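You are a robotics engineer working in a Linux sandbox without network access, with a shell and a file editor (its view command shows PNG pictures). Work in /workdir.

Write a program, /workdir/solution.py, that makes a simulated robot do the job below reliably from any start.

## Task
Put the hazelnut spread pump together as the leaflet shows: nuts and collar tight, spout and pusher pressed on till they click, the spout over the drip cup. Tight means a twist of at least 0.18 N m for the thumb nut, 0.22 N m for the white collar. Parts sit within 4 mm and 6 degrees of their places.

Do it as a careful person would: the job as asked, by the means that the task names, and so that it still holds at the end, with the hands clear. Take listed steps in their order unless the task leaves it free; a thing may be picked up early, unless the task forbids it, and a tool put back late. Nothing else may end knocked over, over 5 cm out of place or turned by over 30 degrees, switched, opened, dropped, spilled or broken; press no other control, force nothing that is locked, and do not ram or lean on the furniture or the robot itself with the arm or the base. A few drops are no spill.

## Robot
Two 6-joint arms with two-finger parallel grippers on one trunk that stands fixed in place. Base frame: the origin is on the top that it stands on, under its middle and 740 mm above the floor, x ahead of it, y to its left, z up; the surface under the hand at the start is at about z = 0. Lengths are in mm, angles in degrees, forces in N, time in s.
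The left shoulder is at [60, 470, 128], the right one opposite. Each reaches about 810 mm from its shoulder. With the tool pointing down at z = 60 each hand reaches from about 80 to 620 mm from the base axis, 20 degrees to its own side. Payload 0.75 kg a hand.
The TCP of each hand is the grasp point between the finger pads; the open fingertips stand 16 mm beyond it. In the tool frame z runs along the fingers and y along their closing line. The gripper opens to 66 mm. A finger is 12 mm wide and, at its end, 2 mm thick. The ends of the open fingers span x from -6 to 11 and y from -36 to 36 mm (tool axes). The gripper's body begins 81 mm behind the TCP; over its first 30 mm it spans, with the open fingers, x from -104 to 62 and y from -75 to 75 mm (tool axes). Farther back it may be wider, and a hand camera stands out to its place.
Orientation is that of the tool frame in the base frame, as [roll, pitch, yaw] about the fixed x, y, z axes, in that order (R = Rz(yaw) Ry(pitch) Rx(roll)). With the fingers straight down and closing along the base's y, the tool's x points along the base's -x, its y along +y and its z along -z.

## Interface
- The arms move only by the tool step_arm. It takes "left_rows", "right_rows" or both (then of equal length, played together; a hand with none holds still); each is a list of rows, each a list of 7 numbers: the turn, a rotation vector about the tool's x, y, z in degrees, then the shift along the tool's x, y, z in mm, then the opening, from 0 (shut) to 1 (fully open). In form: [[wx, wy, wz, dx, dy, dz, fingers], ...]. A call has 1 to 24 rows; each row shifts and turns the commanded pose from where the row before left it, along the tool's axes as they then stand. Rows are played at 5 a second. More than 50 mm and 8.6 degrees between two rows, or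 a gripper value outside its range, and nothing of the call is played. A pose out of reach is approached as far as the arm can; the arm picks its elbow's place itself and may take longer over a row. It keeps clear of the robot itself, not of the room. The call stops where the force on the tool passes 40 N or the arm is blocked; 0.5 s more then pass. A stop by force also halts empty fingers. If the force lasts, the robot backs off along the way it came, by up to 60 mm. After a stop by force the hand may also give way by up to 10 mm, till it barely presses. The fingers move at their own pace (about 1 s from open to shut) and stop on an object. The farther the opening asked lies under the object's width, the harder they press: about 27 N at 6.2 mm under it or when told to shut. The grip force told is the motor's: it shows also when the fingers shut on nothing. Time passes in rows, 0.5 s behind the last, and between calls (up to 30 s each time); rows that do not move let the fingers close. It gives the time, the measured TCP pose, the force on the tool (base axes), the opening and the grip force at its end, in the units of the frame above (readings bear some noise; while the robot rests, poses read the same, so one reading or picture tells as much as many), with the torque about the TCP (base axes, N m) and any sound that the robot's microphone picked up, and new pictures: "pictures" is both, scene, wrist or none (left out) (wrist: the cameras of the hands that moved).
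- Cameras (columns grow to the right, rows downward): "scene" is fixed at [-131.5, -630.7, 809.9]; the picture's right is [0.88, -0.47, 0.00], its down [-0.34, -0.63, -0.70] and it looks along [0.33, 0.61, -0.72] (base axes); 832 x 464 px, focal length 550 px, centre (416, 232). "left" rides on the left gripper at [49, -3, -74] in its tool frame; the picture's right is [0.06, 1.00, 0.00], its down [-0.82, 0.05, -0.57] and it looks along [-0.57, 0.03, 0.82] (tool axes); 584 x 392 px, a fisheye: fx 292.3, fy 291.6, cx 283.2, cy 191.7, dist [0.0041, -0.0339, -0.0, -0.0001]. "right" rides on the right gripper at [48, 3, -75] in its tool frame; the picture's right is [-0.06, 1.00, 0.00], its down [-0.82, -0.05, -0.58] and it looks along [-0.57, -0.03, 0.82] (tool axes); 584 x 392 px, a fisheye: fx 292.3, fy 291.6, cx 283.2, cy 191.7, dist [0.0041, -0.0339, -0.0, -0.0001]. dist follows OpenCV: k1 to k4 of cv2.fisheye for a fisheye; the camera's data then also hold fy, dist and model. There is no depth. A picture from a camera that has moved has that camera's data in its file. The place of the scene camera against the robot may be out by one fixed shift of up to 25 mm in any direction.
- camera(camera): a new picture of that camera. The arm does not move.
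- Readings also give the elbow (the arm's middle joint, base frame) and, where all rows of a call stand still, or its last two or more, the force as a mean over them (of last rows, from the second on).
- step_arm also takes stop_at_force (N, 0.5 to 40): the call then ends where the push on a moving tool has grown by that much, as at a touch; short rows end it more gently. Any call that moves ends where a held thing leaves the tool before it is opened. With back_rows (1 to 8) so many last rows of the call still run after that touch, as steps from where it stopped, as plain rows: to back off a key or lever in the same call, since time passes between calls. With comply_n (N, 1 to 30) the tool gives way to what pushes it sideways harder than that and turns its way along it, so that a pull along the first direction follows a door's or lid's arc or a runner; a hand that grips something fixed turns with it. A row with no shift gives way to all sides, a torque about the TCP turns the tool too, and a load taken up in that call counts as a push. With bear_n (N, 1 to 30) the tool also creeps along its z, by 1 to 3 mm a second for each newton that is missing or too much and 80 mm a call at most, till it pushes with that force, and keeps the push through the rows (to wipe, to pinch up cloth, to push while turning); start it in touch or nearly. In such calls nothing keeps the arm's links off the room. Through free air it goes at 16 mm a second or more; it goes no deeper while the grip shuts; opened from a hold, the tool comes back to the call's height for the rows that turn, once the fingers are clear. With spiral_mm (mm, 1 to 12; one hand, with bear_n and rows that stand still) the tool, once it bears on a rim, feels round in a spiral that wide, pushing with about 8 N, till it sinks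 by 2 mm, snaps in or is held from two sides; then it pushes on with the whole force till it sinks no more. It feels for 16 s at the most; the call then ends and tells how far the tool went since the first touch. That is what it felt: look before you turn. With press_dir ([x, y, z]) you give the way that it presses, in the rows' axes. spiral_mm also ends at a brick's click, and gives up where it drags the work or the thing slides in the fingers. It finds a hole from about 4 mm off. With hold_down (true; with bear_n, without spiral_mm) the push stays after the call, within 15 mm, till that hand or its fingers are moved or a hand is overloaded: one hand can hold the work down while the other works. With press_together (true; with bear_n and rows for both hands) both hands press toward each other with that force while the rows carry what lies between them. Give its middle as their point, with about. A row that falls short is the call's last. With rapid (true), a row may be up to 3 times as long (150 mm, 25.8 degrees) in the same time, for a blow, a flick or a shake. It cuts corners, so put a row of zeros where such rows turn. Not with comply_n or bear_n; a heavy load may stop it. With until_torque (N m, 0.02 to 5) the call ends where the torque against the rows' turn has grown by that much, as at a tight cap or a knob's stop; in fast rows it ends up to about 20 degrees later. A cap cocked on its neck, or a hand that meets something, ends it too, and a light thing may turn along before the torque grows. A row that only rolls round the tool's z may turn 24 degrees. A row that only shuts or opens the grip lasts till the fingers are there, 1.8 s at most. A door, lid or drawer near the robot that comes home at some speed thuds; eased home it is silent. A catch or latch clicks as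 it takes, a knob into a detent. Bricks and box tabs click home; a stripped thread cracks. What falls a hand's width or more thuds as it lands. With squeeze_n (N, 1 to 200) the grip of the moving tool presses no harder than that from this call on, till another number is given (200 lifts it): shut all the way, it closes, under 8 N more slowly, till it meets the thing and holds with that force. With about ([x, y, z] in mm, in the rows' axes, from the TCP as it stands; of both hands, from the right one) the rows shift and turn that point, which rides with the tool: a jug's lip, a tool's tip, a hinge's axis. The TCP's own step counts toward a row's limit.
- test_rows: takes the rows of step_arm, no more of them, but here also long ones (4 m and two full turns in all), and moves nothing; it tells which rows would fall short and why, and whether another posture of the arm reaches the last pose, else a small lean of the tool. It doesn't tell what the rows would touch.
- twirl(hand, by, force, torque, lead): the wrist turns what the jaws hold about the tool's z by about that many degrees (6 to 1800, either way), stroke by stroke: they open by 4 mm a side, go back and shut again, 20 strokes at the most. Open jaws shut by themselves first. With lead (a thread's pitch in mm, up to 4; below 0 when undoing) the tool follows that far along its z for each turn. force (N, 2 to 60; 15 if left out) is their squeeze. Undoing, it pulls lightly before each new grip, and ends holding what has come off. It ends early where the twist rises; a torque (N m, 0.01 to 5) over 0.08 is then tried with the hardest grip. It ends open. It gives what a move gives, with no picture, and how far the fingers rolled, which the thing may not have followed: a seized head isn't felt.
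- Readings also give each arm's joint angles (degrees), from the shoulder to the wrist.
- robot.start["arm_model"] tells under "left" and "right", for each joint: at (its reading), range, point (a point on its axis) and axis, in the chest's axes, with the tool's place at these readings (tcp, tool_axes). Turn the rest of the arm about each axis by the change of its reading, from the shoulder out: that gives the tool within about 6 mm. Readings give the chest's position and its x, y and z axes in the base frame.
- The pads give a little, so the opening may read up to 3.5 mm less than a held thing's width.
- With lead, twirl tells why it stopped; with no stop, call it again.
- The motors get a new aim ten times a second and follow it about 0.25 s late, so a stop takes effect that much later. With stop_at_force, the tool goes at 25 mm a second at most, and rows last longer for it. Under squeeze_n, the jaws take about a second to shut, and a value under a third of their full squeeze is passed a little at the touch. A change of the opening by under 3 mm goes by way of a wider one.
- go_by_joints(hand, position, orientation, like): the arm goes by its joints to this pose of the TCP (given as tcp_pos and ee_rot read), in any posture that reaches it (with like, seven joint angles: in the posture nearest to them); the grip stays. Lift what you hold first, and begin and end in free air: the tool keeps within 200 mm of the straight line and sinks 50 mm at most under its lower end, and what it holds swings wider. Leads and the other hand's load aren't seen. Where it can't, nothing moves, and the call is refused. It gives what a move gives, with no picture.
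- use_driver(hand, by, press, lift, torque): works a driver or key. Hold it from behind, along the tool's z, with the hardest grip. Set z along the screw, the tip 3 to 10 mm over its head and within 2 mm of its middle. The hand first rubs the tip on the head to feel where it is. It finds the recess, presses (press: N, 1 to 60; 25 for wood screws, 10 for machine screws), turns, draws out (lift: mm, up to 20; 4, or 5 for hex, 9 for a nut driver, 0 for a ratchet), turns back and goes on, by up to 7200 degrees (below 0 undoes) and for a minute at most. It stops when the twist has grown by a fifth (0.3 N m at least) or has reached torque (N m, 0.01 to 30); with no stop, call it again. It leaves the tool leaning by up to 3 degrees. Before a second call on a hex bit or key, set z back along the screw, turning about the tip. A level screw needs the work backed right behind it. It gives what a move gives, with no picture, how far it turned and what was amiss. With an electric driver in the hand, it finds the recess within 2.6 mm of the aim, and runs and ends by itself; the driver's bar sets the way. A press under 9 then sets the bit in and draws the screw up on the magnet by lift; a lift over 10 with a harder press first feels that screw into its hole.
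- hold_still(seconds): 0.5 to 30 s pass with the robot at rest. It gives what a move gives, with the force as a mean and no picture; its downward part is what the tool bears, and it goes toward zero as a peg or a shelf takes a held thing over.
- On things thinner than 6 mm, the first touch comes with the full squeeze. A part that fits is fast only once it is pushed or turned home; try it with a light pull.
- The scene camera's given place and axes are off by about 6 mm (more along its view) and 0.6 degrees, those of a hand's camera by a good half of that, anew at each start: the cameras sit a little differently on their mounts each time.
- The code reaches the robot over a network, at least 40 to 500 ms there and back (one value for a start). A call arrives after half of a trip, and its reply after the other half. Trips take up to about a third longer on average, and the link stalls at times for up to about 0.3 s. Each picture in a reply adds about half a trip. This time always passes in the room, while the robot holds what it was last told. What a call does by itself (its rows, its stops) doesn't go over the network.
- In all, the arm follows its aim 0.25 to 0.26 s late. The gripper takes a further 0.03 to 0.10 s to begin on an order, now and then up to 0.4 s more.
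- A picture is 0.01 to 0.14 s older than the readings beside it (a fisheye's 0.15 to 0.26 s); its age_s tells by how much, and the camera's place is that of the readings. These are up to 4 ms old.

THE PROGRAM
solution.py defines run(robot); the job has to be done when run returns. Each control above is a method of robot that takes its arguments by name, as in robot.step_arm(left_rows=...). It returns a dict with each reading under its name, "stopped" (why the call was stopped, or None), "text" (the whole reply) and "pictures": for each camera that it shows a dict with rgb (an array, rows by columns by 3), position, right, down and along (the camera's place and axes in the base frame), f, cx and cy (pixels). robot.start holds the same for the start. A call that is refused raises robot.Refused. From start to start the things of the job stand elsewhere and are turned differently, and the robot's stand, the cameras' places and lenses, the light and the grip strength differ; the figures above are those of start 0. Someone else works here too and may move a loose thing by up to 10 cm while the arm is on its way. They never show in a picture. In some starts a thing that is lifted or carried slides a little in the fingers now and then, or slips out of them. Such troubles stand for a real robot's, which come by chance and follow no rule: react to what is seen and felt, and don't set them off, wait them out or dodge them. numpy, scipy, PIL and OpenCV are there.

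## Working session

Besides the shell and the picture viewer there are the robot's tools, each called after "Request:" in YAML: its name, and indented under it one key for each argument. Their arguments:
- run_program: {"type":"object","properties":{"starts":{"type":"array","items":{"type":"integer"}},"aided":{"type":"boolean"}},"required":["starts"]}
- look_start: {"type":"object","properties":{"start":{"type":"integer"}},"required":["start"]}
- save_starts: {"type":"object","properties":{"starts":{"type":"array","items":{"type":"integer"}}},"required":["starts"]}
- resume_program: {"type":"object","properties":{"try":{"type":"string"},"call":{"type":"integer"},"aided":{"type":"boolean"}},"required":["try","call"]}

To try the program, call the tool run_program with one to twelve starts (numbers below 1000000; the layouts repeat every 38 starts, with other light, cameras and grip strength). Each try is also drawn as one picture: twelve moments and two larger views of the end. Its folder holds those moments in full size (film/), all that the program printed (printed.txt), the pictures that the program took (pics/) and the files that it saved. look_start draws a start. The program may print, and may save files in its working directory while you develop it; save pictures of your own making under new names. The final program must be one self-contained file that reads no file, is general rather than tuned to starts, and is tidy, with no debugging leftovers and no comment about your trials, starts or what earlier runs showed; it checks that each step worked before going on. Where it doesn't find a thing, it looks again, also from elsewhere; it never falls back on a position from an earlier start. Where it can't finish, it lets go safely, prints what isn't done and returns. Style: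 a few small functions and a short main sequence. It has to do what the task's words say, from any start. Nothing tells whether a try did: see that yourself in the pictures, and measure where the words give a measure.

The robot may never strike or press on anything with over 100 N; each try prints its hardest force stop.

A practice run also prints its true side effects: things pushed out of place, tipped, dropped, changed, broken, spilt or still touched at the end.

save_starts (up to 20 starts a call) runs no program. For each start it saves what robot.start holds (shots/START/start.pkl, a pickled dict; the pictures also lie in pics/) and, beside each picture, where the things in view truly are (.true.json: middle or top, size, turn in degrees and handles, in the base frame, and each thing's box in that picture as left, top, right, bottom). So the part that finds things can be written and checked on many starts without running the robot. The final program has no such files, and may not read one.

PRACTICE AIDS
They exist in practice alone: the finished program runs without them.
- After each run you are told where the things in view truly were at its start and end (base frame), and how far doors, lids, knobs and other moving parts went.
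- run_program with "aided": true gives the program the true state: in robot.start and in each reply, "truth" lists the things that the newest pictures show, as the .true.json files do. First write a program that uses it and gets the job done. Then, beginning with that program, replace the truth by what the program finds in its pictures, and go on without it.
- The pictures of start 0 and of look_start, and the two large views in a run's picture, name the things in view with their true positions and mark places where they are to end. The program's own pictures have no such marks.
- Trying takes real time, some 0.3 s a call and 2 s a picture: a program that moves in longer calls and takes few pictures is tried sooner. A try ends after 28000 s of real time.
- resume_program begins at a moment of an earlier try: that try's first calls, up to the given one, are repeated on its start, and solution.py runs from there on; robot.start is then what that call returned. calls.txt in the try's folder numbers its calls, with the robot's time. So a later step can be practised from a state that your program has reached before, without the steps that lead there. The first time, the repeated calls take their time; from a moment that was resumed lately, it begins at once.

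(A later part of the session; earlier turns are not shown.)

Request:
run_program:
  starts: [57,75,48,67,53,42,44,65,47,45,39,72]
  aided: true

```text
start 57: the program ran to its end; ended at 1396 s after 808 calls; force stops 0; side effects: none; picture: runs/029_start57/film.png
truly, at the start (base frame, mm): pump housing middle [235.0, 34.0, 64.0], turned 173.0 degrees; yellow liner middle [414.0, 152.0, 47.0], turned -82.0 degrees; pump cover middle [20.0, 254.0, 12.0], turned -103.0 degrees; white barrel middle [503.0, -197.0, 61.0], turned 159.0 degrees; valve ball middle [345.0, -423.0, 35.0], turned -90.0 degrees; return spring middle [245.0, -206.0, 11.0], turned 172.0 degrees; blue piston middle [220.0, -311.0, 46.0], turned 13.0 degrees; red portion ring middle [382.0, -105.0, 8.0], turned 56.0 degrees; drip cup middle [230.0, 385.0, 9.0], turned -41.0 degrees; thumb nut middle [124.0, 187.0, 8.0], turned -121.0 degrees; thumb nut middle [231.0, 259.0, 8.0], turned 94.0 degrees; white collar middle [249.0, -477.0, 14.0], turned 45.0 degrees; steel spout middle [235.0, -155.0, 18.0], turned 72.0 degrees; brown pusher middle [451.0, -311.0, 11.0], turned 75.0 degrees; draining block middle [345.0, -330.0, 14.0], turned -90.0 degrees; pump leaflet middle [581.0, 219.0, 133.0], turned -90.0 degrees
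truly, at the end (base frame, mm): pump housing middle [235.0, 34.0, 64.0], turned 173.0 degrees; yellow liner middle [230.0, -2.0, 60.0], turned -92.0 degrees; pump cover middle [231.0, -3.0, 119.0], turned -7.0 degrees; white barrel middle [231.0, -4.0, 84.0], turned -156.0 degrees; return spring middle [245.0, -206.0, 11.0], turned 172.0 degrees; red portion ring middle [382.0, -105.0, 8.0], turned 56.0 degrees; drip cup middle [242.0, 98.0, 16.0], turned -7.0 degrees; thumb nut middle [303.0, -11.0, 121.0], turned -142.0 degrees; thumb nut middle [159.0, 6.0, 121.0], turned 43.0 degrees; white collar middle [249.0, -477.0, 14.0], turned 45.0 degrees; steel spout middle [235.0, -155.0, 18.0], turned 72.0 degrees; brown pusher middle [451.0, -311.0, 11.0], turned 75.0 degrees; draining block middle [345.0, -330.0, 14.0], turned -90.0 degrees
Trouble: no hand can take the spring to its place
Trouble: no hand can take the spring to its place
Trouble: no hand can take the spring to its place
Trouble: the piston is not in its place
Trouble: no hand can take the piston to its place
Trouble: no hand can take the piston to its place
drip 87 | line 69 | cove 68 | thum 200 | thum 208 | barr 76 | ball 52 | spri FAIL 203 | pist FAIL 285 | sim 1396 real 2723 cpu 170 rss 317

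start 75: the program ran to its end; ended at 1462 s after 803 calls; force stops 0; side effects: none; picture: runs/029_start75/film.png
truly, at the start (base frame, mm): pump housing middle [243.0, 28.0, 64.0], turned -139.0 degrees; yellow liner middle [492.0, 9.0, 47.0], turned 166.0 degrees; pump cover middle [146.0, 284.0, 12.0], turned 166.0 degrees; white barrel middle [369.0, -156.0, 61.0], turned -172.0 degrees; valve ball middle [452.0, -305.0, 35.0], turned -90.0 degrees; return spring middle [333.0, 209.0, 35.0], turned -137.0 degrees; blue piston middle [559.0, -310.0, 10.0], turned 103.0 degrees; red portion ring middle [202.0, -156.0, 8.0], turned 77.0 degrees; drip cup middle [213.0, 509.0, 9.0], turned 19.0 degrees; thumb nut middle [466.0, 226.0, 8.0], turned 176.0 degrees; thumb nut middle [444.0, 409.0, 8.0], turned -62.0 degrees; white collar middle [635.0, -74.0, 14.0], turned -59.0 degrees; steel spout middle [349.0, -347.0, 18.0], turned 51.0 degrees; brown pusher middle [294.0, -189.0, 11.0], turned -166.0 degrees; draining block middle [452.0, -212.0, 14.0], turned -90.0 degrees
truly, at the end (base frame, mm): pump housing middle [243.0, 29.0, 64.0], turned -140.0 degrees; yellow liner middle [267.0, -1.0, 60.0], turned 105.0 degrees; pump cover middle [267.0, 0.0, 119.0], turned -140.0 degrees; blue piston middle [266.0, 0.0, 145.0], turned 177.0 degrees; red portion ring middle [267.0, 0.0, 157.0], turned 118.0 degrees; drip cup middle [200.0, 76.0, 16.0], turned -140.0 degrees; thumb nut middle [322.0, 47.0, 121.0], turned 132.0 degrees; thumb nut middle [212.0, -46.0, 121.0], turned -162.0 degrees; white collar middle [267.0, 0.0, 135.0], turned -39.0 degrees; steel spout middle [234.0, 37.0, 195.0], turned -139.0 degrees; brown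 pusher middle [266.0, 1.0, 213.0], turned -155.0 degrees; draining block middle [452.0, -212.0, 14.0], turned -90.0 degrees
drip 93 | line 78 | cove 70 | thum 204 | thum 196 | barr 100 | ball 52 | spri 82 | pist 97 | coll 164 | port 75 | spou 74 | push 60 | sim 1461 real 2930 cpu 141 rss 317

start 48: the program ran to its end; ended at 2100 s after 1235 calls; force stops 0; side effects: none; picture: runs/029_start48/film.png
truly, at the start (base frame, mm): pump housing middle [463.0, 84.0, 64.0], turned -87.0 degrees; yellow liner middle [493.0, 271.0, 47.0], turned 83.0 degrees; pump cover middle [146.0, 184.0, 12.0], turned -20.0 degrees; white barrel middle [300.0, 78.0, 61.0], turned -23.0 degrees; valve ball middle [449.0, -290.0, 35.0], turned -90.0 degrees; return spring middle [324.0, -5.0, 35.0], turned 130.0 degrees; blue piston middle [331.0, -70.0, 46.0], turned 71.0 degrees; red portion ring middle [180.0, -294.0, 8.0], turned -104.0 degrees; drip cup middle [332.0, 522.0, 9.0], turned -163.0 degrees; thumb nut middle [186.0, 391.0, 8.0], turned -107.0 degrees; thumb nut middle [457.0, 376.0, 8.0], turned -131.0 degrees; white collar middle [127.0, -106.0, 14.0], turned -121.0 degrees; steel spout middle [627.0, -188.0, 18.0], turned 21.0 degrees; brown pusher middle [225.0, -99.0, 11.0], turned 139.0 degrees; draining block middle [449.0, -197.0, 14.0], turned -90.0 degrees
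truly, at the end (base frame, mm): pump housing middle [463.0, 98.0, 64.0], turned -80.0 degrees; yellow liner middle [500.0, 103.0, 60.0], turned 59.0 degrees; pump cover middle [499.0, 104.0, 119.0], turned 100.0 degrees; blue piston middle [498.0, 105.0, 145.0], turned 107.0 degrees; red portion ring middle [221.0, -1.0, 8.0], turned -84.0 degrees; drip cup middle [398.0, 88.0, 16.0], turned -81.0 degrees; thumb nut middle [487.0, 176.0, 121.0], turned 79.0 degrees; thumb nut middle [512.0, 34.0, 121.0], turned 125.0 degrees; white collar middle [499.0, 104.0, 135.0], turned -150.0 degrees; steel spout middle [627.0, -188.0, 18.0], turned 21.0 degrees; brown pusher middle [225.0, -99.0, 11.0], turned 139.0 degrees; draining block middle [449.0, -197.0, 14.0], turned -90.0 degrees
Trouble: the fingers have missed the collar
drip 103 | line 108 | cove 70 | thum 836 | thum 225 | barr 75 | ball 67 | spri 77 | pist 68 | coll 315 | TIME UP | sim 2100 real 3847 cpu 144 rss 317

start 67: the program ran to its end; ended at 1676 s after 1105 calls; force stops 0; side effects: none; picture: runs/029_start67/film.png
truly, at the start (base frame, mm): pump housing middle [445.0, 95.0, 64.0], turned -79.0 degrees; yellow liner middle [419.0, 326.0, 47.0], turned -6.0 degrees; pump cover middle [206.0, 286.0, 12.0], turned -64.0 degrees; white barrel middle [135.0, -213.0, 61.0], turned 134.0 degrees; return spring middle [660.0, -94.0, 35.0], turned 66.0 degrees; blue piston middle [574.0, -164.0, 46.0], turned 58.0 degrees; red portion ring middle [267.0, -326.0, 8.0], turned -150.0 degrees; drip cup middle [422.0, 473.0, 9.0], turned 64.0 degrees; thumb nut middle [305.0, 574.0, 8.0], turned 63.0 degrees; thumb nut middle [293.0, 457.0, 8.0], turned 8.0 degrees; white collar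 middle [305.0, -77.0, 14.0], turned 21.0 degrees; steel spout middle [358.0, -210.0, 18.0], turned -2.0 degrees; brown pusher middle [169.0, 102.0, 11.0], turned -136.0 degrees; draining block middle [444.0, -203.0, 14.0], turned -91.0 degrees
truly, at the end (base frame, mm): pump housing middle [444.0, 95.0, 64.0], turned -79.0 degrees; yellow liner middle [481.0, 101.0, 60.0], turned -64.0 degrees; pump cover middle [480.0, 102.0, 119.0], turned 101.0 degrees; red portion ring middle [479.0, 102.0, 157.0], turned -74.0 degrees; drip cup middle [381.0, 83.0, 16.0], turned -79.0 degrees; thumb nut middle [494.0, 31.0, 121.0], turned -60.0 degrees; thumb nut middle [467.0, 173.0, 121.0], turned -44.0 degrees; white collar middle [480.0, 102.0, 135.0], turned 42.0 degrees; steel spout middle [430.0, 92.0, 194.0], turned -80.0 degrees; brown pusher middle [477.0, 101.0, 213.0], turned -106.0 degrees
Trouble: the cover is not where it was
drip 80 | line 62 | cove 196 | thum 399 | thum 188 | barr 87 | ball 58 | spri 62 | pist 60 | coll 142 | port 114 | spou 65 | push 64 | sim 1676 real 3205 cpu 150 rss 317

start 53: the program ran to its end; ended at 1466 s after 916 calls; force stops 0; side effects: none; picture: runs/029_start53/film.png
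truly, at the start (base frame, mm): pump housing middle [340.0, 109.0, 64.0], turned -89.0 degrees; yellow liner middle [464.0, 469.0, 47.0], turned -4.0 degrees; pump cover middle [208.0, 304.0, 12.0], turned -165.0 degrees; white barrel middle [362.0, -227.0, 61.0], turned -28.0 degrees; valve ball middle [482.0, -277.0, 35.0], turned -100.0 degrees; return spring middle [361.0, -72.0, 35.0], turned 14.0 degrees; blue piston middle [271.0, -98.0, 46.0], turned -152.0 degrees; red portion ring middle [399.0, -17.0, 8.0], turned 56.0 degrees; drip cup middle [267.0, 554.0, 9.0], turned -45.0 degrees; thumb nut middle [462.0, 277.0, 8.0], turned -126.0 degrees; thumb nut middle [357.0, 320.0, 8.0], turned 145.0 degrees; white collar middle [113.0, -50.0, 14.0], turned 50.0 degrees; steel spout middle [521.0, 50.0, 18.0], turned 55.0 degrees; brown pusher middle [112.0, -296.0, 11.0], turned -34.0 degrees; draining block middle [499.0, -185.0, 14.0], turned -100.0 degrees
truly, at the end (base frame, mm): pump housing middle [340.0, 109.0, 64.0], turned -89.0 degrees; yellow liner middle [377.0, 110.0, 60.0], turned -37.0 degrees; pump cover middle [377.0, 109.0, 119.0], turned -89.0 degrees; red portion ring middle [376.0, 109.0, 157.0], turned 48.0 degrees; drip cup middle [276.0, 107.0, 16.0], turned -89.0 degrees; thumb nut middle [376.0, 182.0, 121.0], turned 94.0 degrees; thumb nut middle [379.0, 38.0, 121.0], turned 102.0 degrees; white collar middle [377.0, 109.0, 135.0], turned 50.0 degrees; steel spout middle [326.0, 109.0, 194.0], turned -90.0 degrees; brown pusher middle [374.0, 109.0, 213.0], turned 88.0 degrees
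Trouble: the thumb nut does not sit in the fingers
drip 78 | line 61 | cove 55 | thum 169 | thum 329 | barr 84 | ball 55 | spri 65 | pist 61 | coll 127 | port 70 | spou 122 | push 90 | sim 1466 real 2880 cpu 153 rss 317

start 42: the program ran to its end; ended at 1396 s after 746 calls; force stops 0; side effects: sp collar is still touched; picture: runs/029_start42/film.png
truly, at the start (base frame, mm): pump housing middle [353.0, -25.0, 64.0], turned -90.0 degrees; yellow liner middle [409.0, 229.0, 47.0], turned -99.0 degrees; pump cover middle [192.0, 295.0, 12.0], turned -63.0 degrees; white barrel middle [513.0, -119.0, 61.0], turned -71.0 degrees; valve ball middle [418.0, -353.0, 35.0], turned -83.0 degrees; return spring middle [218.0, -419.0, 35.0], turned 115.0 degrees; blue piston middle [577.0, -151.0, 46.0], turned 44.0 degrees; red portion ring middle [292.0, -225.0, 8.0], turned -142.0 degrees; drip cup middle [445.0, 352.0, 9.0], turned 38.0 degrees; thumb nut middle [460.0, 103.0, 8.0], turned 153.0 degrees; thumb nut middle [330.0, 430.0, 8.0], turned -91.0 degrees; white collar middle [527.0, 18.0, 14.0], turned -119.0 degrees; steel spout middle [133.0, -58.0, 18.0], turned 60.0 degrees; brown pusher middle [218.0, -298.0, 11.0], turned 144.0 degrees; draining block middle [406.0, -261.0, 14.0], turned -83.0 degrees; pump leaflet middle [650.0, 310.0, 133.0], turned -96.0 degrees
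truly, at the end (base frame, mm): pump housing middle [354.0, -25.0, 64.0], turned -90.0 degrees; yellow liner middle [391.0, -26.0, 60.0], turned -141.0 degrees; pump cover middle [391.0, -25.0, 119.0], turned 89.0 degrees; white barrel middle [390.0, -25.0, 84.0], turned -61.0 degrees; return spring middle [390.0, -25.0, 64.0], turned 24.0 degrees; blue piston middle [390.0, -25.0, 145.0], turned 65.0 degrees; red portion ring middle [292.0, -225.0, 8.0], turned -142.0 degrees; drip cup middle [290.0, -26.0, 18.0], turned -90.0 degrees; thumb nut middle [390.0, -97.0, 121.0], turned 131.0 degrees; thumb nut middle [391.0, 47.0, 121.0], turned -151.0 degrees; white collar middle [528.0, 19.0, 31.0], turned -124.0 degrees; steel spout middle [133.0, -58.0, 18.0], turned 60.0 degrees; brown pusher middle [218.0, -298.0, 11.0], turned 144.0 degrees; draining block middle [406.0, -261.0, 14.0], turned -83.0 degrees; pump leaflet middle [650.0, 310.0, 133.0], turned -96.0 degrees
Trouble: the collar does not go in
Trouble: the hand meets something
Trouble: the hand meets something
Trouble: the hand meets something
Trouble: the hand meets something
Trouble: the hand meets something
Trouble: the hand meets something
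Trouble: the hand meets something
Trouble: the hand meets something
drip 97 | line 75 | cove 93 | thum 246 | thum 231 | barr 86 | ball 51 | spri 74 | pist 76 | coll FAIL 168 | sim 1396 real 2719 cpu 139 rss 317

start 44: the program ran to its end; ended at 1316 s after 888 calls; force stops 0; side effects: none; picture: runs/029_start44/film.png
truly, at the start (base frame, mm): pump housing middle [368.0, -40.0, 64.0], turned -83.0 degrees; yellow liner middle [450.0, 154.0, 47.0], turned -109.0 degrees; pump cover middle [141.0, 195.0, 12.0], turned 81.0 degrees; white barrel middle [589.0, 13.0, 61.0], turned -105.0 degrees; valve ball middle [497.0, -387.0, 35.0], turned -96.0 degrees; return spring middle [309.0, -410.0, 35.0], turned -103.0 degrees; blue piston middle [119.0, -95.0, 46.0], turned -120.0 degrees; red portion ring middle [150.0, -370.0, 8.0], turned -48.0 degrees; drip cup middle [292.0, 344.0, 9.0], turned -78.0 degrees; thumb nut middle [164.0, 326.0, 8.0], turned 126.0 degrees; thumb nut middle [425.0, 334.0, 8.0], turned -23.0 degrees; white collar middle [382.0, -284.0, 14.0], turned 89.0 degrees; steel spout middle [604.0, -88.0, 18.0], turned 147.0 degrees; brown pusher middle [186.0, -65.0, 11.0], turned 96.0 degrees; draining block middle [506.0, -294.0, 14.0], turned -96.0 degrees; pump leaflet middle [668.0, 313.0, 133.0], turned -92.0 degrees
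truly, at the end (base frame, mm): pump housing middle [368.0, -40.0, 64.0], turned -84.0 degrees; yellow liner middle [406.0, -36.0, 60.0], turned -106.0 degrees; pump cover middle [405.0, -36.0, 119.0], turned 96.0 degrees; white barrel middle [404.0, -37.0, 84.0], turned -114.0 degrees; valve ball middle [403.0, -38.0, 37.0], turned 150.0 degrees; return spring middle [404.0, -38.0, 64.0], turned -50.0 degrees; red portion ring middle [404.0, -36.0, 157.0], turned 109.0 degrees; drip cup middle [304.0, -48.0, 16.0], turned -84.0 degrees; thumb nut middle [397.0, 36.0, 121.0], turned -130.0 degrees; thumb nut middle [412.0, -107.0, 121.0], turned 19.0 degrees; white collar middle [405.0, -36.0, 135.0], turned 90.0 degrees; steel spout middle [356.0, -43.0, 195.0], turned -82.0 degrees; brown pusher middle [404.0, -36.0, 213.0], turned 82.0 degrees
drip 77 | line 60 | cove 62 | thum 193 | thum 195 | barr 59 | ball 55 | spri 65 | pist 66 | coll 124 | port 78 | spou 118 | push 69 | sim 1316 real 2743 cpu 129 rss 317

start 65: the program ran to its end; ended at 1580 s after 948 calls; force stops 0; side effects: none; picture: runs/029_start65/film.png
truly, at the start (base frame, mm): pump housing middle [309.0, 99.0, 64.0], turned -90.0 degrees; yellow liner middle [474.0, 445.0, 47.0], turned 40.0 degrees; pump cover middle [320.0, 330.0, 12.0], turned -82.0 degrees; white barrel middle [212.0, -314.0, 61.0], turned 148.0 degrees; valve ball middle [445.0, -273.0, 35.0], turned -90.0 degrees; return spring middle [166.0, 23.0, 35.0], turned -60.0 degrees; blue piston middle [338.0, -131.0, 46.0], turned 71.0 degrees; red portion ring middle [621.0, -24.0, 8.0], turned -169.0 degrees; drip cup middle [459.0, 306.0, 9.0], turned 56.0 degrees; thumb nut middle [125.0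, 358.0, 8.0], turned 161.0 degrees; thumb nut middle [365.0, 530.0, 8.0], turned -139.0 degrees; white collar middle [512.0, -10.0, 14.0], turned -91.0 degrees; steel spout middle [245.0, -166.0, 18.0], turned 168.0 degrees; brown pusher middle [568.0, -220.0, 11.0], turned 104.0 degrees; draining block middle [445.0, -180.0, 14.0], turned -90.0 degrees
truly, at the end (base frame, mm): pump housing middle [309.0, 100.0, 64.0], turned -90.0 degrees; yellow liner middle [347.0, 101.0, 60.0], turned 0.0 degrees; pump cover middle [346.0, 99.0, 119.0], turned -90.0 degrees; blue piston middle [345.0, 99.0, 145.0], turned 84.0 degrees; red portion ring middle [346.0, 99.0, 157.0], turned -152.0 degrees; drip cup middle [244.0, 98.0, 16.0], turned -90.0 degrees; thumb nut middle [347.0, 171.0, 121.0], turned -15.0 degrees; thumb nut middle [346.0, 27.0, 121.0], turned 129.0 degrees; white collar middle [346.0, 99.0, 135.0], turned -110.0 degrees; steel spout middle [296.0, 99.0, 195.0], turned -90.0 degrees; brown pusher middle [344.0, 99.0, 213.0], turned 124.0 degrees
Trouble: the hand does not come to rest at its place
drip 89 | line 66 | cove 53 | thum 196 | thum 450 | barr 88 | ball 46 | spri 74 | pist 63 | coll 135 | port 72 | spou 67 | push 78 | sim 1580 real 2992 cpu 135 rss 317

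start 47: the program ran to its end; ended at 2103 s after 1011 calls; force stops 0; side effects: sp spout is still touched; picture: runs/029_start47/film.png
truly, at the start (base frame, mm): pump housing middle [255.0, 30.0, 64.0], turned -91.0 degrees; yellow liner middle [340.0, 190.0, 47.0], turned 0.0 degrees; pump cover middle [106.0, 237.0, 12.0], turned 161.0 degrees; white barrel middle [496.0, -345.0, 61.0], turned 161.0 degrees; valve ball middle [345.0, -323.0, 35.0], turned -90.0 degrees; return spring middle [105.0, -38.0, 35.0], turned 127.0 degrees; blue piston middle [421.0, -98.0, 46.0], turned 82.0 degrees; red portion ring middle [113.0, -365.0, 8.0], turned -60.0 degrees; drip cup middle [318.0, 314.0, 9.0], turned -51.0 degrees; thumb nut middle [221.0, 367.0, 8.0], turned -3.0 degrees; thumb nut middle [294.0, 462.0, 8.0], turned 163.0 degrees; white collar middle [207.0, -176.0, 14.0], turned 160.0 degrees; steel spout middle [49.0, -264.0, 18.0], turned -85.0 degrees; brown pusher middle [224.0, -300.0, 11.0], turned -138.0 degrees; draining block middle [345.0, -230.0, 14.0], turned -90.0 degrees; pump leaflet middle [533.0, 332.0, 133.0], turned -92.0 degrees
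truly, at the end (base frame, mm): pump housing middle [256.0, 30.0, 64.0], turned -91.0 degrees; yellow liner middle [292.0, 29.0, 60.0], turned -25.0 degrees; pump cover middle [293.0, 29.0, 119.0], turned -90.0 degrees; red portion ring middle [113.0, -365.0, 8.0], turned -60.0 degrees; drip cup middle [190.0, 29.0, 16.0], turned -91.0 degrees; thumb nut middle [291.0, -43.0, 121.0], turned 82.0 degrees; white collar middle [293.0, 29.0, 135.0], turned 159.0 degrees; steel spout middle [45.0, -237.0, 276.0], turned -86.0 degrees; brown pusher middle [224.0, -300.0, 11.0], turned -138.0 degrees; draining block middle [345.0, -230.0, 14.0], turned -90.0 degrees; pump leaflet middle [533.0, 332.0, 133.0], turned -92.0 degrees
Trouble: the liner is not where it was
Trouble: the hand does not come to rest at its place
Trouble: the hand does not come to rest at its place
Trouble: the hand does not come to rest at its place
drip 92 | line 246 | cove 71 | thum 229 | thum 234 | barr 94 | ball 57 | spri 80 | pist 74 | coll 154 | port FAIL 603 | TIME UP | sim 2103 real 3332 cpu 201 rss 317

start 45: the program ran to its end; ended at 1804 s after 975 calls; force stops 0; side effects: none; picture: runs/029_start45/film.png
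truly, at the start (base frame, mm): pump housing middle [316.0, -28.0, 64.0], turned -1.0 degrees; yellow liner middle [503.0, 382.0, 47.0], turned -101.0 degrees; pump cover middle [356.0, 217.0, 12.0], turned 95.0 degrees; white barrel middle [332.0, -189.0, 61.0], turned -129.0 degrees; valve ball middle [521.0, -363.0, 35.0], turned -81.0 degrees; return spring middle [412.0, -421.0, 35.0], turned -113.0 degrees; blue piston middle [241.0, -252.0, 46.0], turned -61.0 degrees; red portion ring middle [136.0, -271.0, 8.0], turned -128.0 degrees; drip cup middle [387.0, 381.0, 9.0], turned -38.0 degrees; thumb nut middle [531.0, 225.0, 8.0], turned 39.0 degrees; thumb nut middle [104.0, 266.0, 8.0], turned -106.0 degrees; white collar middle [526.0, -23.0, 14.0], turned 122.0 degrees; steel spout middle [239.0, -458.0, 18.0], turned -48.0 degrees; brown pusher middle [181.0, -162.0, 11.0], turned 78.0 degrees; draining block middle [507.0, -271.0, 14.0], turned -81.0 degrees; pump leaflet middle [673.0, 275.0, 133.0], turned -90.0 degrees
truly, at the end (base frame, mm): pump housing middle [317.0, -28.0, 64.0], turned -1.0 degrees; yellow liner middle [318.0, 11.0, 60.0], turned -119.0 degrees; pump cover middle [317.0, 10.0, 119.0], turned -1.0 degrees; blue piston middle [316.0, 10.0, 145.0], turned -51.0 degrees; red portion ring middle [316.0, 10.0, 157.0], turned 169.0 degrees; drip cup middle [316.0, -92.0, 16.0], turned -1.0 degrees; thumb nut middle [390.0, 8.0, 121.0], turned -107.0 degrees; thumb nut middle [246.0, 11.0, 121.0], turned -113.0 degrees; white collar middle [317.0, 10.0, 135.0], turned 115.0 degrees; steel spout middle [316.0, -39.0, 195.0], turned 0.0 degrees; brown pusher middle [316.0, 9.0, 213.0], turned 68.0 degrees
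Trouble: the hand meets something
drip 337 | line 88 | cove 67 | thum 240 | thum 222 | barr 122 | ball 52 | spri 79 | pist 82 | coll 165 | port 88 | spou 80 | push 63 | sim 1804 real 3291 cpu 153 rss 317

start 39: the program ran to its end; ended at 1549 s after 1045 calls; force stops 1, the hardest at 40 N; side effects: none; picture: runs/029_start39/film.png
truly, at the start (base frame, mm): pump housing middle [354.0, 126.0, 64.0], turned 77.0 degrees; yellow liner middle [256.0, 331.0, 47.0], turned -93.0 degrees; pump cover middle [21.0, 195.0, 12.0], turned -161.0 degrees; white barrel middle [451.0, -199.0, 61.0], turned 163.0 degrees; valve ball middle [345.0, -273.0, 35.0], turned -90.0 degrees; return spring middle [180.0, 63.0, 35.0], turned -126.0 degrees; blue piston middle [492.0, -303.0, 46.0], turned 116.0 degrees; red portion ring middle [367.0, -392.0, 8.0], turned 145.0 degrees; drip cup middle [376.0, 455.0, 9.0], turned 160.0 degrees; thumb nut middle [432.0, 323.0, 8.0], turned -121.0 degrees; thumb nut middle [209.0, 443.0, 8.0], turned 176.0 degrees; white collar middle [199.0, -363.0, 14.0], turned 30.0 degrees; steel spout middle [198.0, -152.0, 18.0], turned -118.0 degrees; brown pusher middle [238.0, -234.0, 11.0], turned -14.0 degrees; draining block middle [345.0, -180.0, 14.0], turned -90.0 degrees; pump leaflet middle [589.0, 365.0, 133.0], turned -90.0 degrees
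truly, at the end (base frame, mm): pump housing middle [354.0, 126.0, 64.0], turned 77.0 degrees; yellow liner middle [319.0, 134.0, 60.0], turned -113.0 degrees; pump cover middle [319.0, 135.0, 119.0], turned -103.0 degrees; blue piston middle [319.0, 134.0, 145.0], turned -107.0 degrees; red portion ring middle [319.0, 133.0, 157.0], turned 71.0 degrees; drip cup middle [419.0, 111.0, 16.0], turned 75.0 degrees; thumb nut middle [334.0, 204.0, 121.0], turned -138.0 degrees; thumb nut middle [302.0, 64.0, 121.0], turned 79.0 degrees; white collar middle [319.0, 135.0, 135.0], turned -82.0 degrees; steel spout middle [364.0, 113.0, 195.0], turned 66.0 degrees; brown pusher middle [347.0, 173.0, 124.0], turned -175.0 degrees; draining block middle [345.0, -180.0, 14.0], turned -90.0 degrees; pump leaflet middle [589.0, 365.0, 133.0], turned -90.0 degrees
Trouble: the pusher is not where it was
Trouble: the pusher does not click
Trouble: no hand can take the pusher to its place
drip 85 | line 54 | cove 58 | thum 174 | thum 185 | barr 85 | ball 55 | spri 60 | pist 71 | coll 137 | port 76 | spou 66 | push FAIL 342 | sim 1549 real 3122 cpu 151 rss 317

start 72: the program ran to its end; ended at 1314 s after 809 calls; force stops 0; side effects: none; picture: runs/029_start72/film.png
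truly, at the start (base frame, mm): pump housing middle [353.0, -25.0, 64.0], turned -90.0 degrees; yellow liner middle [264.0, 267.0, 47.0], turned -179.0 degrees; pump cover middle [434.0, 220.0, 12.0], turned -132.0 degrees; white barrel middle [578.0, -457.0, 61.0], turned -172.0 degrees; valve ball middle [527.0, -318.0, 35.0], turned -118.0 degrees; return spring middle [280.0, -236.0, 35.0], turned 137.0 degrees; blue piston middle [410.0, -186.0, 46.0], turned -79.0 degrees; red portion ring middle [498.0, -71.0, 8.0], turned 154.0 degrees; drip cup middle [410.0, 374.0, 9.0], turned 97.0 degrees; thumb nut middle [288.0, 404.0, 8.0], turned 155.0 degrees; thumb nut middle [140.0, 369.0, 8.0], turned -175.0 degrees; white collar middle [361.0, -479.0, 14.0], turned -19.0 degrees; steel spout middle [332.0, -243.0, 18.0], turned -3.0 degrees; brown pusher middle [190.0, -331.0, 11.0], turned -116.0 degrees; draining block middle [571.0, -236.0, 14.0], turned -118.0 degrees; pump leaflet middle [662.0, 228.0, 133.0], turned -85.0 degrees
truly, at the end (base frame, mm): pump housing middle [353.0, -25.0, 64.0], turned -90.0 degrees; yellow liner middle [391.0, -26.0, 60.0], turned 141.0 degrees; pump cover middle [390.0, -26.0, 119.0], turned -91.0 degrees; white barrel middle [391.0, -26.0, 84.0], turned -122.0 degrees; valve ball middle [391.0, -27.0, 37.0], turned -85.0 degrees; red portion ring middle [389.0, -27.0, 157.0], turned 91.0 degrees; drip cup middle [288.0, -25.0, 16.0], turned 90.0 degrees; thumb nut middle [390.0, -97.0, 121.0], turned -12.0 degrees; thumb nut middle [391.0, 47.0, 121.0], turned 53.0 degrees; white collar middle [390.0, -26.0, 135.0], turned 15.0 degrees; steel spout middle [340.0, -27.0, 194.0], turned -89.0 degrees; brown pusher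 middle [388.0, -27.0, 213.0], turned 123.0 degrees
drip 81 | line 61 | cove 60 | thum 203 | thum 225 | barr 85 | ball 46 | spri 65 | pist 62 | coll 140 | port 62 | spou 62 | push 59 | sim 1314 real 2676 cpu 149 rss 317
```

```bash
cd /workdir; grep -n "TROUBLE\|STOP.*force\|heard\|SLIP\|REFUSED\|  feel" runs/029_start*/log.txt | sed 's/runs.029_start//; s/log.txt:[0-9]*://; s/  */ /g' | grep -v "heard: snap" | cut -c1-200 | head -90
```

```text
39/[76 139] <5> load 0.33 0.47 1.7 [ 0. 0. 0.3 -0.1 -0.2 -0. ] SLIP [-0. -9. -0.9 -1.2 0.2 4.1] | mine-true [ 9.7 0.9 -3. ] t9.7/4
39/[80 146] <6> load 0.33 0.47 1.7 [ 0.1 0. -0. -0. -0. -0. ] SLIP [ 0.2 2. -1.1 3.2 0.5 -1.3] | mine [ 0.9 -106.6 62. ] t2.0 true [ 0.9 -107.6 62. ] t9 y-1 [46.0, 78.0]
39/[94 163] <8> load 0.21 0.42 2.3 [-0. -0.1 -0.3 -0.1 0.2 -0. ] SLIP [-0.3 0.3 -0.5 1.3 0.8 -2.7] | mine [ 1.3 -104.1 16. ] t0.9 true [ 0. -103.7 16. ] t0 y-2 [7.0, 25.0]
39/[116 190] <14> load 0.23 0.57 2.2 [ 0.3 0.1 0.1 -0. -0.2 0. ] SLIP [ 0.5 -0.1 0.2 2.2 -1.3 0.3] | mine-true [7.8 2.1 0.2] t1.5/1
39/[327 495] feel 0 3 [-0.8 0.9 -0. ]
39/[473 718] <61> load 0.41 0.66 39.9 [ 0.3 0.1 -1.3 -0. 0.3 -0. ] SLIP [-0.3 2.7 0.2 -0.4 0.1 0.3] | mine [-1.6 -0.3 85.7] t1.6 true [ 0.9 -0.9 84. ] t1 y129 [23.0, 146.0]
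39/[501 758] <68> load 0.29 0.5 14.3 [ 0. 0. 0. 0.1 -0. 0.1] SLIP [-0. -6. 0.1 1.8 0.1 -1.8] | mine [ -6. 0.8 192.3] t7.3 true [ -3.5 0.2 191. ] t1 y-40 [183.0, 200.0]
39/ TEXT 516 step_arm ['heard: thud']
39/[611 905] <88> load 0.43 0.6 10.6 [-0.1 0.1 0.3 -0.1 -0. -0. ] SLIP [-0.1 5.4 0.5 -1.5 -0.1 2.7] | mine [ -0.3 -1. 145.9] t4.9 true [ 2.1 -1.6 145. ] t0 y-173 [99.0, 191.0]
39/[794 1173] feel 0 3 [-0.3 -0.7 -0. ]
39/[823 1220] TROUBLE the pusher is not where it was
39/[910 1349] <130> load 0.31 0.41 38.7 [-0. -0. 0.1 0.1 -0.1 0. ] SLIP [ 0.3 3.3 -0.2 4.5 0. -8. ] | mine [-16.4 2.9 273.2] t1.1 true [ -5.6 0.7 271. ] t1 y-4 [260.0, 282.0]
39/[914 1355] feel 0 3 [-0.2 -1.3 -0. ]
39/[932 1382] feel 1.5 3 [ 0.8 -1.6 -0. ]
39/ STOP 970 stopped in row 2 (right hand): the force on the tool passed its limit at 40 N (the readings are from after the stop); the commanded pose is now the me
39/[970 1444] TROUBLE the pusher does not click
39/[1033 1530] TROUBLE no hand can take the pusher to its place
42/[77 168] <5> load 0.23 0.4 1.8 [-0. -0.1 0.4 -0.1 -0.1 0. ] SLIP [ 0.7 -2. 1. -0.1 -0.7 0.7] | mine-true [1.8 1.2 0.2] t2.5/3
42/[82 179] <6> load 0.34 0.57 1.8 [0.1 0.1 0.4 0. 0. 0.1] SLIP [-1. -6.1 -1.3 0.4 -1.1 2.9] | mine [ 2.2 -100.4 57. ] t8.5 true [ 2. -100. 59.] t2 y1 [49.0, 69.0]
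42/[117 234] <14> load 0.12 0.49 2.2 [ 0.1 -0.1 0.4 -0. -0.4 0. ] SLIP [ 1.4 -2.7 -0.4 1.2 -1.7 5.7] | mine-true [-0.2 -0.9 1.3] t3.2/3
42/[193 364] <26> load 0.32 0.49 43.4 [-0.3 0.7 0.3 -0.1 -0.2 0.2] SLIP [-0.5 2.4 0.1 -0.2 -0. -0.1] | mine [ 0.2 0.4 117.4] t0.7 true [ 0. 0. 119.] t1 y-180 [106.0, 132.0]
42/[229 423] feel 0 3 [-1.3 2. -0. ]
42/ TEXT 522 step_arm ['heard: thud']
42/[613 1128] <88> load 0.46 0.61 10.5 [-0. -0. 0.1 -0. 0.1 -0. ] SLIP [-0. -2.4 0.1 3. 0.1 -4.7] | mine [ 2.3 -1.9 147.6] t3.9 true [ 1. -1. 145.] t1 y163 [99.0, 191.0]
42/[637 1175] <94> load 0.12 0.5 54.0 [-0.1 0.1 0.5 -0.1 0.2 -0.1] SLIP [ 0.1 1.6 -0.5 -0.7 0.4 0.1] | mine [-41.4 134.4 64.4] t1.9 true [-42. 134. 64.] t1 y-29 [50.0, 78.0]
42/[650 1199] feel 0 3 [-0.5 -1.6 -0. ]
42/[658 1216] feel 1.5 3 [ 0.7 -2.5 -0. ]
42/[663 1230] feel -1.5 4 [-1.2 -3.3 -0. ]
42/[668 1243] feel 3 4 [ 2.4 -9.7 -0. ]
42/[673 1256] feel 0 6 [ 0.8 -8.5 -0. ]
42/[677 1268] TROUBLE the collar does not go in
42/[682 1277] <97> load 0.05 0.29 53.3 [-0. 0. 0. -0. 0. -0.] SLIP [-0.2 10.8 1.5 -5.7 -0.3 1.1] | mine [-45.4 138.6 78.4] t10.2 true [-42. 138. 74.] t16 y-34 [50.0, 99.0]
42/[687 1286] TROUBLE the hand meets something
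42/[692 1295] <98> load 0.27 0.49 53.3 [ 0. -0.2 -0.2 0.1 0. 0.1] SLIP [-0.1 4.9 0.3 3.6 0.3 -2.2] | mine [-39.3 140.1 69.4] t4.8 true [-40. 139. 68.] t5 y-33 [50.0, 86.0]
42/[695 1301] TROUBLE the hand meets something
42/[703 1316] TROUBLE the hand meets something
42/[711 1332] TROUBLE the hand meets something
42/[719 1347] TROUBLE the hand meets something
42/[727 1362] TROUBLE the hand meets something
42/[732 1370] <103> load 0.12 0.51 52.6 [-0. 0.2 0.7 0.2 -0.4 0.1] SLIP [ 0.1 -1.7 -1.3 1.9 0.1 0.5] | mine [-43.2 139.3 70.9] t4.5 true [-45. 138. 69.] t4 y-34 [53.0, 86.0]
42/[736 1378] TROUBLE the hand meets something
42/[746 1396] TROUBLE the hand meets something
44/[76 138] <5> load 0.32 0.51 1.8 [ 0.1 0.1 -0.8 0.1 -0.2 0.1] SLIP [ 1.4 0.6 -0.9 0.3 -0.8 -0.8] | mine-true [ 0.1 -0.8 -0.4] t0.8/2
44/[80 146] <6> load 0.26 0.52 1.8 [ 0.2 0. -0.4 0.1 -0.2 0. ] SLIP [-3.2 1.2 -0.1 0.8 -0.9 6.5] | mine [ 3.5 -101.5 58.8] t4.3 true [ 3.1 -101.9 57. ] t2 y-1 [47.0, 68.0]
44/[90 158] <8> load 0.27 0.42 2.6 [-0.2 0.1 0.2 -0. -0.2 0. ] SLIP [-1. 0.7 1. -0.5 -0.6 0.3] | mine [ 1.9 -102.8 15.3] t1.7 true [ 0.1 -101.5 18. ] t4 y-1 [7.0, 29.0]
44/[112 185] <14> load 0.15 0.45 3.4 [-0.2 -0. 0.1 -0. -0.1 0. ] SLIP [-0.8 1.2 0.3 4.2 -0.5 5.8] | mine-true [-0.3 -1.8 -1.5] t1.6/2
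44/[138 218] <17> load 0.28 0.47 3.3 [ 0.5 -0. 0. 0. -0. -0.1] SLIP [ 0.9 2.3 -0.5 -0.2 0.2 -0.2] | mine [ 1.2 -0.4 58.5] t1.9 true [ 0.7 1.2 61. ] t1 y-23 [12.0, 109.0]
44/[173 265] feel 0 3 [-0.7 1. -0. ]
44/[204 309] <32> load 0.51 0.59 26.9 [-0. 0.1 0.1 0.1 -0.1 -0. ] SLIP [-0.3 1.8 0.7 0.7 -0.1 -1.4] | mine-true [0.7 0.8 1.2] t2.5/1
44/[217 329] feel 0 3 [-1.3 0.6 -0. ]
44/[323 510] <45> load 0.6 0.69 26.7 [ 0.1 0.1 -0.1 0.1 -0.1 0. ] SLIP [ 0.5 2.7 -0.4 -0. -0. -0.5] | mine-true [-0.2 -0.1 -0.7] t3.7/1
44/[335 529] feel 0 3 [-0.6 0.6 -0. ]
44/[489 761] <67> load 0.11 0.47 13.9 [ 0. -0. -0. -0. -0. -0.] SLIP [ 0. -3. 0. 1.5 0. -4.3] | mine-true [-1.9 -0.7 3.8] t3.3/40
44/ TEXT 503 step_arm ['heard: thud']
44/[647 966] <97> load 0.37 0.47 54.4 [-0.2 0. 0.2 -0.1 -0.2 0. ] SLIP [-0.4 1.2 0.4 -0.2 -0.4 -0.2] | mine [ -0.4 0.7 141.6] t0.9 true [ -0.1 0.2 141. ] t0 y-161 [127.0, 155.0]
44/[817 1212] feel 0 3 [ 0.3 1.1 -0. ]
44/[870 1287] feel 0 3 [-0.1 -0.1 -0. ]
45/[70 156] <3> load 0.29 0.51 1.7 [ 0. -0. -0.1 -0.1 -0.1 -0. ] SLIP [-1. -9.2 -0.6 0.9 -1.6 2.6] | mine-true [ 0.9 1.3 -2.3] t9.8/3
45/[74 166] <4> load 0.53 0.63 1.7 [ 0.1 0.2 -0.1 0.3 -0.1 0. ] SLIP [-0.1 7.3 -0.2 -0.9 -0.2 -2. ] | mine-true [3.1 0.8 3. ] t7.0/10
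45/[107 227] <9> load 0.42 0.53 1.7 [ 0.4 -0.1 0. -0.2 -1. 0.1] SLIP [ 1.9 -3.7 -0.6 -0.4 -1.6 -1.5] | mine-true [ 3.4 -0.7 1.7] t4.1/2
45/[113 239] TROUBLE the hand meets something
45/[207 422] <17> load 0.22 0.52 2.0 [ 0.1 -0. 0.1 -0.1 -0. 0. ] SLIP [ 1.8 -3.9 -1. -0.5 -1.3 -2.2] | mine-true [ 3.6 -0.6 2.5] t4.4/2
45/[244 488] <26> load 0.28 0.51 3.5 [ 0.1 -0.7 0.3 0. -0.1 -0.1] SLIP [-0.1 0.1 -0.1 -1.2 0.7 -1.3] | mine-true [ 1.4 2.9 -0.1] t0.3/0
45/[248 497] <27> load 0.51 0.6 3.5 [-0.1 0.1 -0. -0. 0.2 -0. ] SLIP [ 0.1 -0.1 -0. 0.1 0.4 1.4] | mine [ 1. 0.4 148.6] t0.6 true [ 0.4 0. 149. ] t1 y-120 [102.0, 196.0]
45/[586 1126] feel 0 3 [ 0. 0. -0.]
45/ TEXT 649 step_arm ['heard: thud']
45/[857 1602] <118> load 0.66 0.75 22.4 [-0.1 0. 0.1 -0.3 -0.1 0. ] SLIP [ 0.1 1. -0. -1. -0.1 1.7] | mine-true [ 0.7 2.2 -3. ] t1.6/2
45/[883 1644] <121> load 0.43 0.54 22.3 [-0. 0. 0. 0.1 0. 0.1] SLIP [ 0.2 -1.7 -0.2 -2.1 0. 3.6] | mine [ 0.9 2.6 154.1] t3.0 true [ -1.6 -0. 157. ] t2 y171 [149.0, 166.0]
47/[77 170] <5> load 0.34 0.46 1.9 [ 0.2 -0.1 -0.5 0.3 0.2 0. ] SLIP [ 1.8 0.2 -0.5 -0. 0.3 2. ] | mine-true [ 5.2 -0.8 -2.7] t2.0/3
47/[107 220] TROUBLE the liner is not where it was
47/[185 371] <17> load 0.42 0.54 3.5 [-0.1 -0. 0.7 -0. -0.5 -0.1] SLIP [ 0.2 -0.2 0.7 0. -1. -1.3] | mine-true [4. 0.4 0.2] t0.6/1
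47/[199 395] feel 0 3 [ 3.2 1.4 -0. ]
47/[212 421] feel 1.5 3 [ 0.7 1.5 -0. ]
47/[294 574] feel 0 3 [-0.4 0.8 -0. ]
47/[406 805] feel 0 3 [-0.2 0.9 -0. ]
47/ TEXT 574 step_arm ['heard: thud']
47/[786 1570] TROUBLE the hand does not come to rest at its place
47/[883 1809] TROUBLE the hand does not come to rest at its place
47/[979 2044] TROUBLE the hand does not come to rest at its place
48/[78 169] <5> load 0.36 0.55 1.9 [ 0.1 -0.1 -0.8 0. -0.1 0. ] SLIP [-0.5 0.5 -1.2 -0.5 -1.2 2.1] | mine-true [ 5.6 -2.6 -0.2] t1.8/2
48/[89 191] feel 0 3 [-0.8 0.2 -0. ]
48/[93 201] <8> load 0.16 0.48 2.2 [-0. -0. 0.3 -0. -0.2 0. ] SLIP [-0.3 -3.4 0.7 2.3 -0.3 1.1] | mine [ -0. -101.9 18.1] t4.2 true [ -1.4 -102. 16. ] t0 y-1 [7.0, 25.0]
48/[115 237] <14> load 0.13 0.56 2.5 [ 0.1 -0. 0. 0. 0.2 0. ] SLIP [-0.1 0. -0.9 3.6 -1.7 -0.9] | mine-true [ 3.4 -2.5 0.7] t0.3/0
48/[129 260] feel 0 3 [ 0.7 -0.5 -0. ]
48/[144 287] feel 1.5 3 [ 2. 2.5 -0. ]
48/[229 433] feel 0 3 [-0.4 0. -0. ]
48/[235 447] <35> load 0.39 0.5 26.5 [-0. 0.3 0. 0.3 -0. 0.2] SLIP [-0.2 2. 0.3 1.6 -0.1 -2.3] | mine [ 70.2 -1.2 128. ] t1.9 true [ 72. 0.3 127. ] t0 y-98 [119.0, 135.0]
48/ TEXT 940 step_arm ['heard: thud']
48/[1030 1727] <101> load 0.4 0.54 10.5 [-0. 0. 0. 0.1 -0. 0. ] SLIP [ 0. 6.1 0. -1.5 -0.1 2.6] | mine [ -0.7 -1.7 145.3] t4.7 true [ 0.3 0. 145. ] t1 y-177 [99.0, 191.0]
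48/[1054 1767] <107> load 0.47 0.58 53.6 [-0.2 0.6 0.3 -0.1 -0.1 0.1] SLIP [-0.3 0.6 0.6 -1.2 -0.4 1.4] | mine-true [ 2.7 -1.4 -4.3] t1.0/0
```

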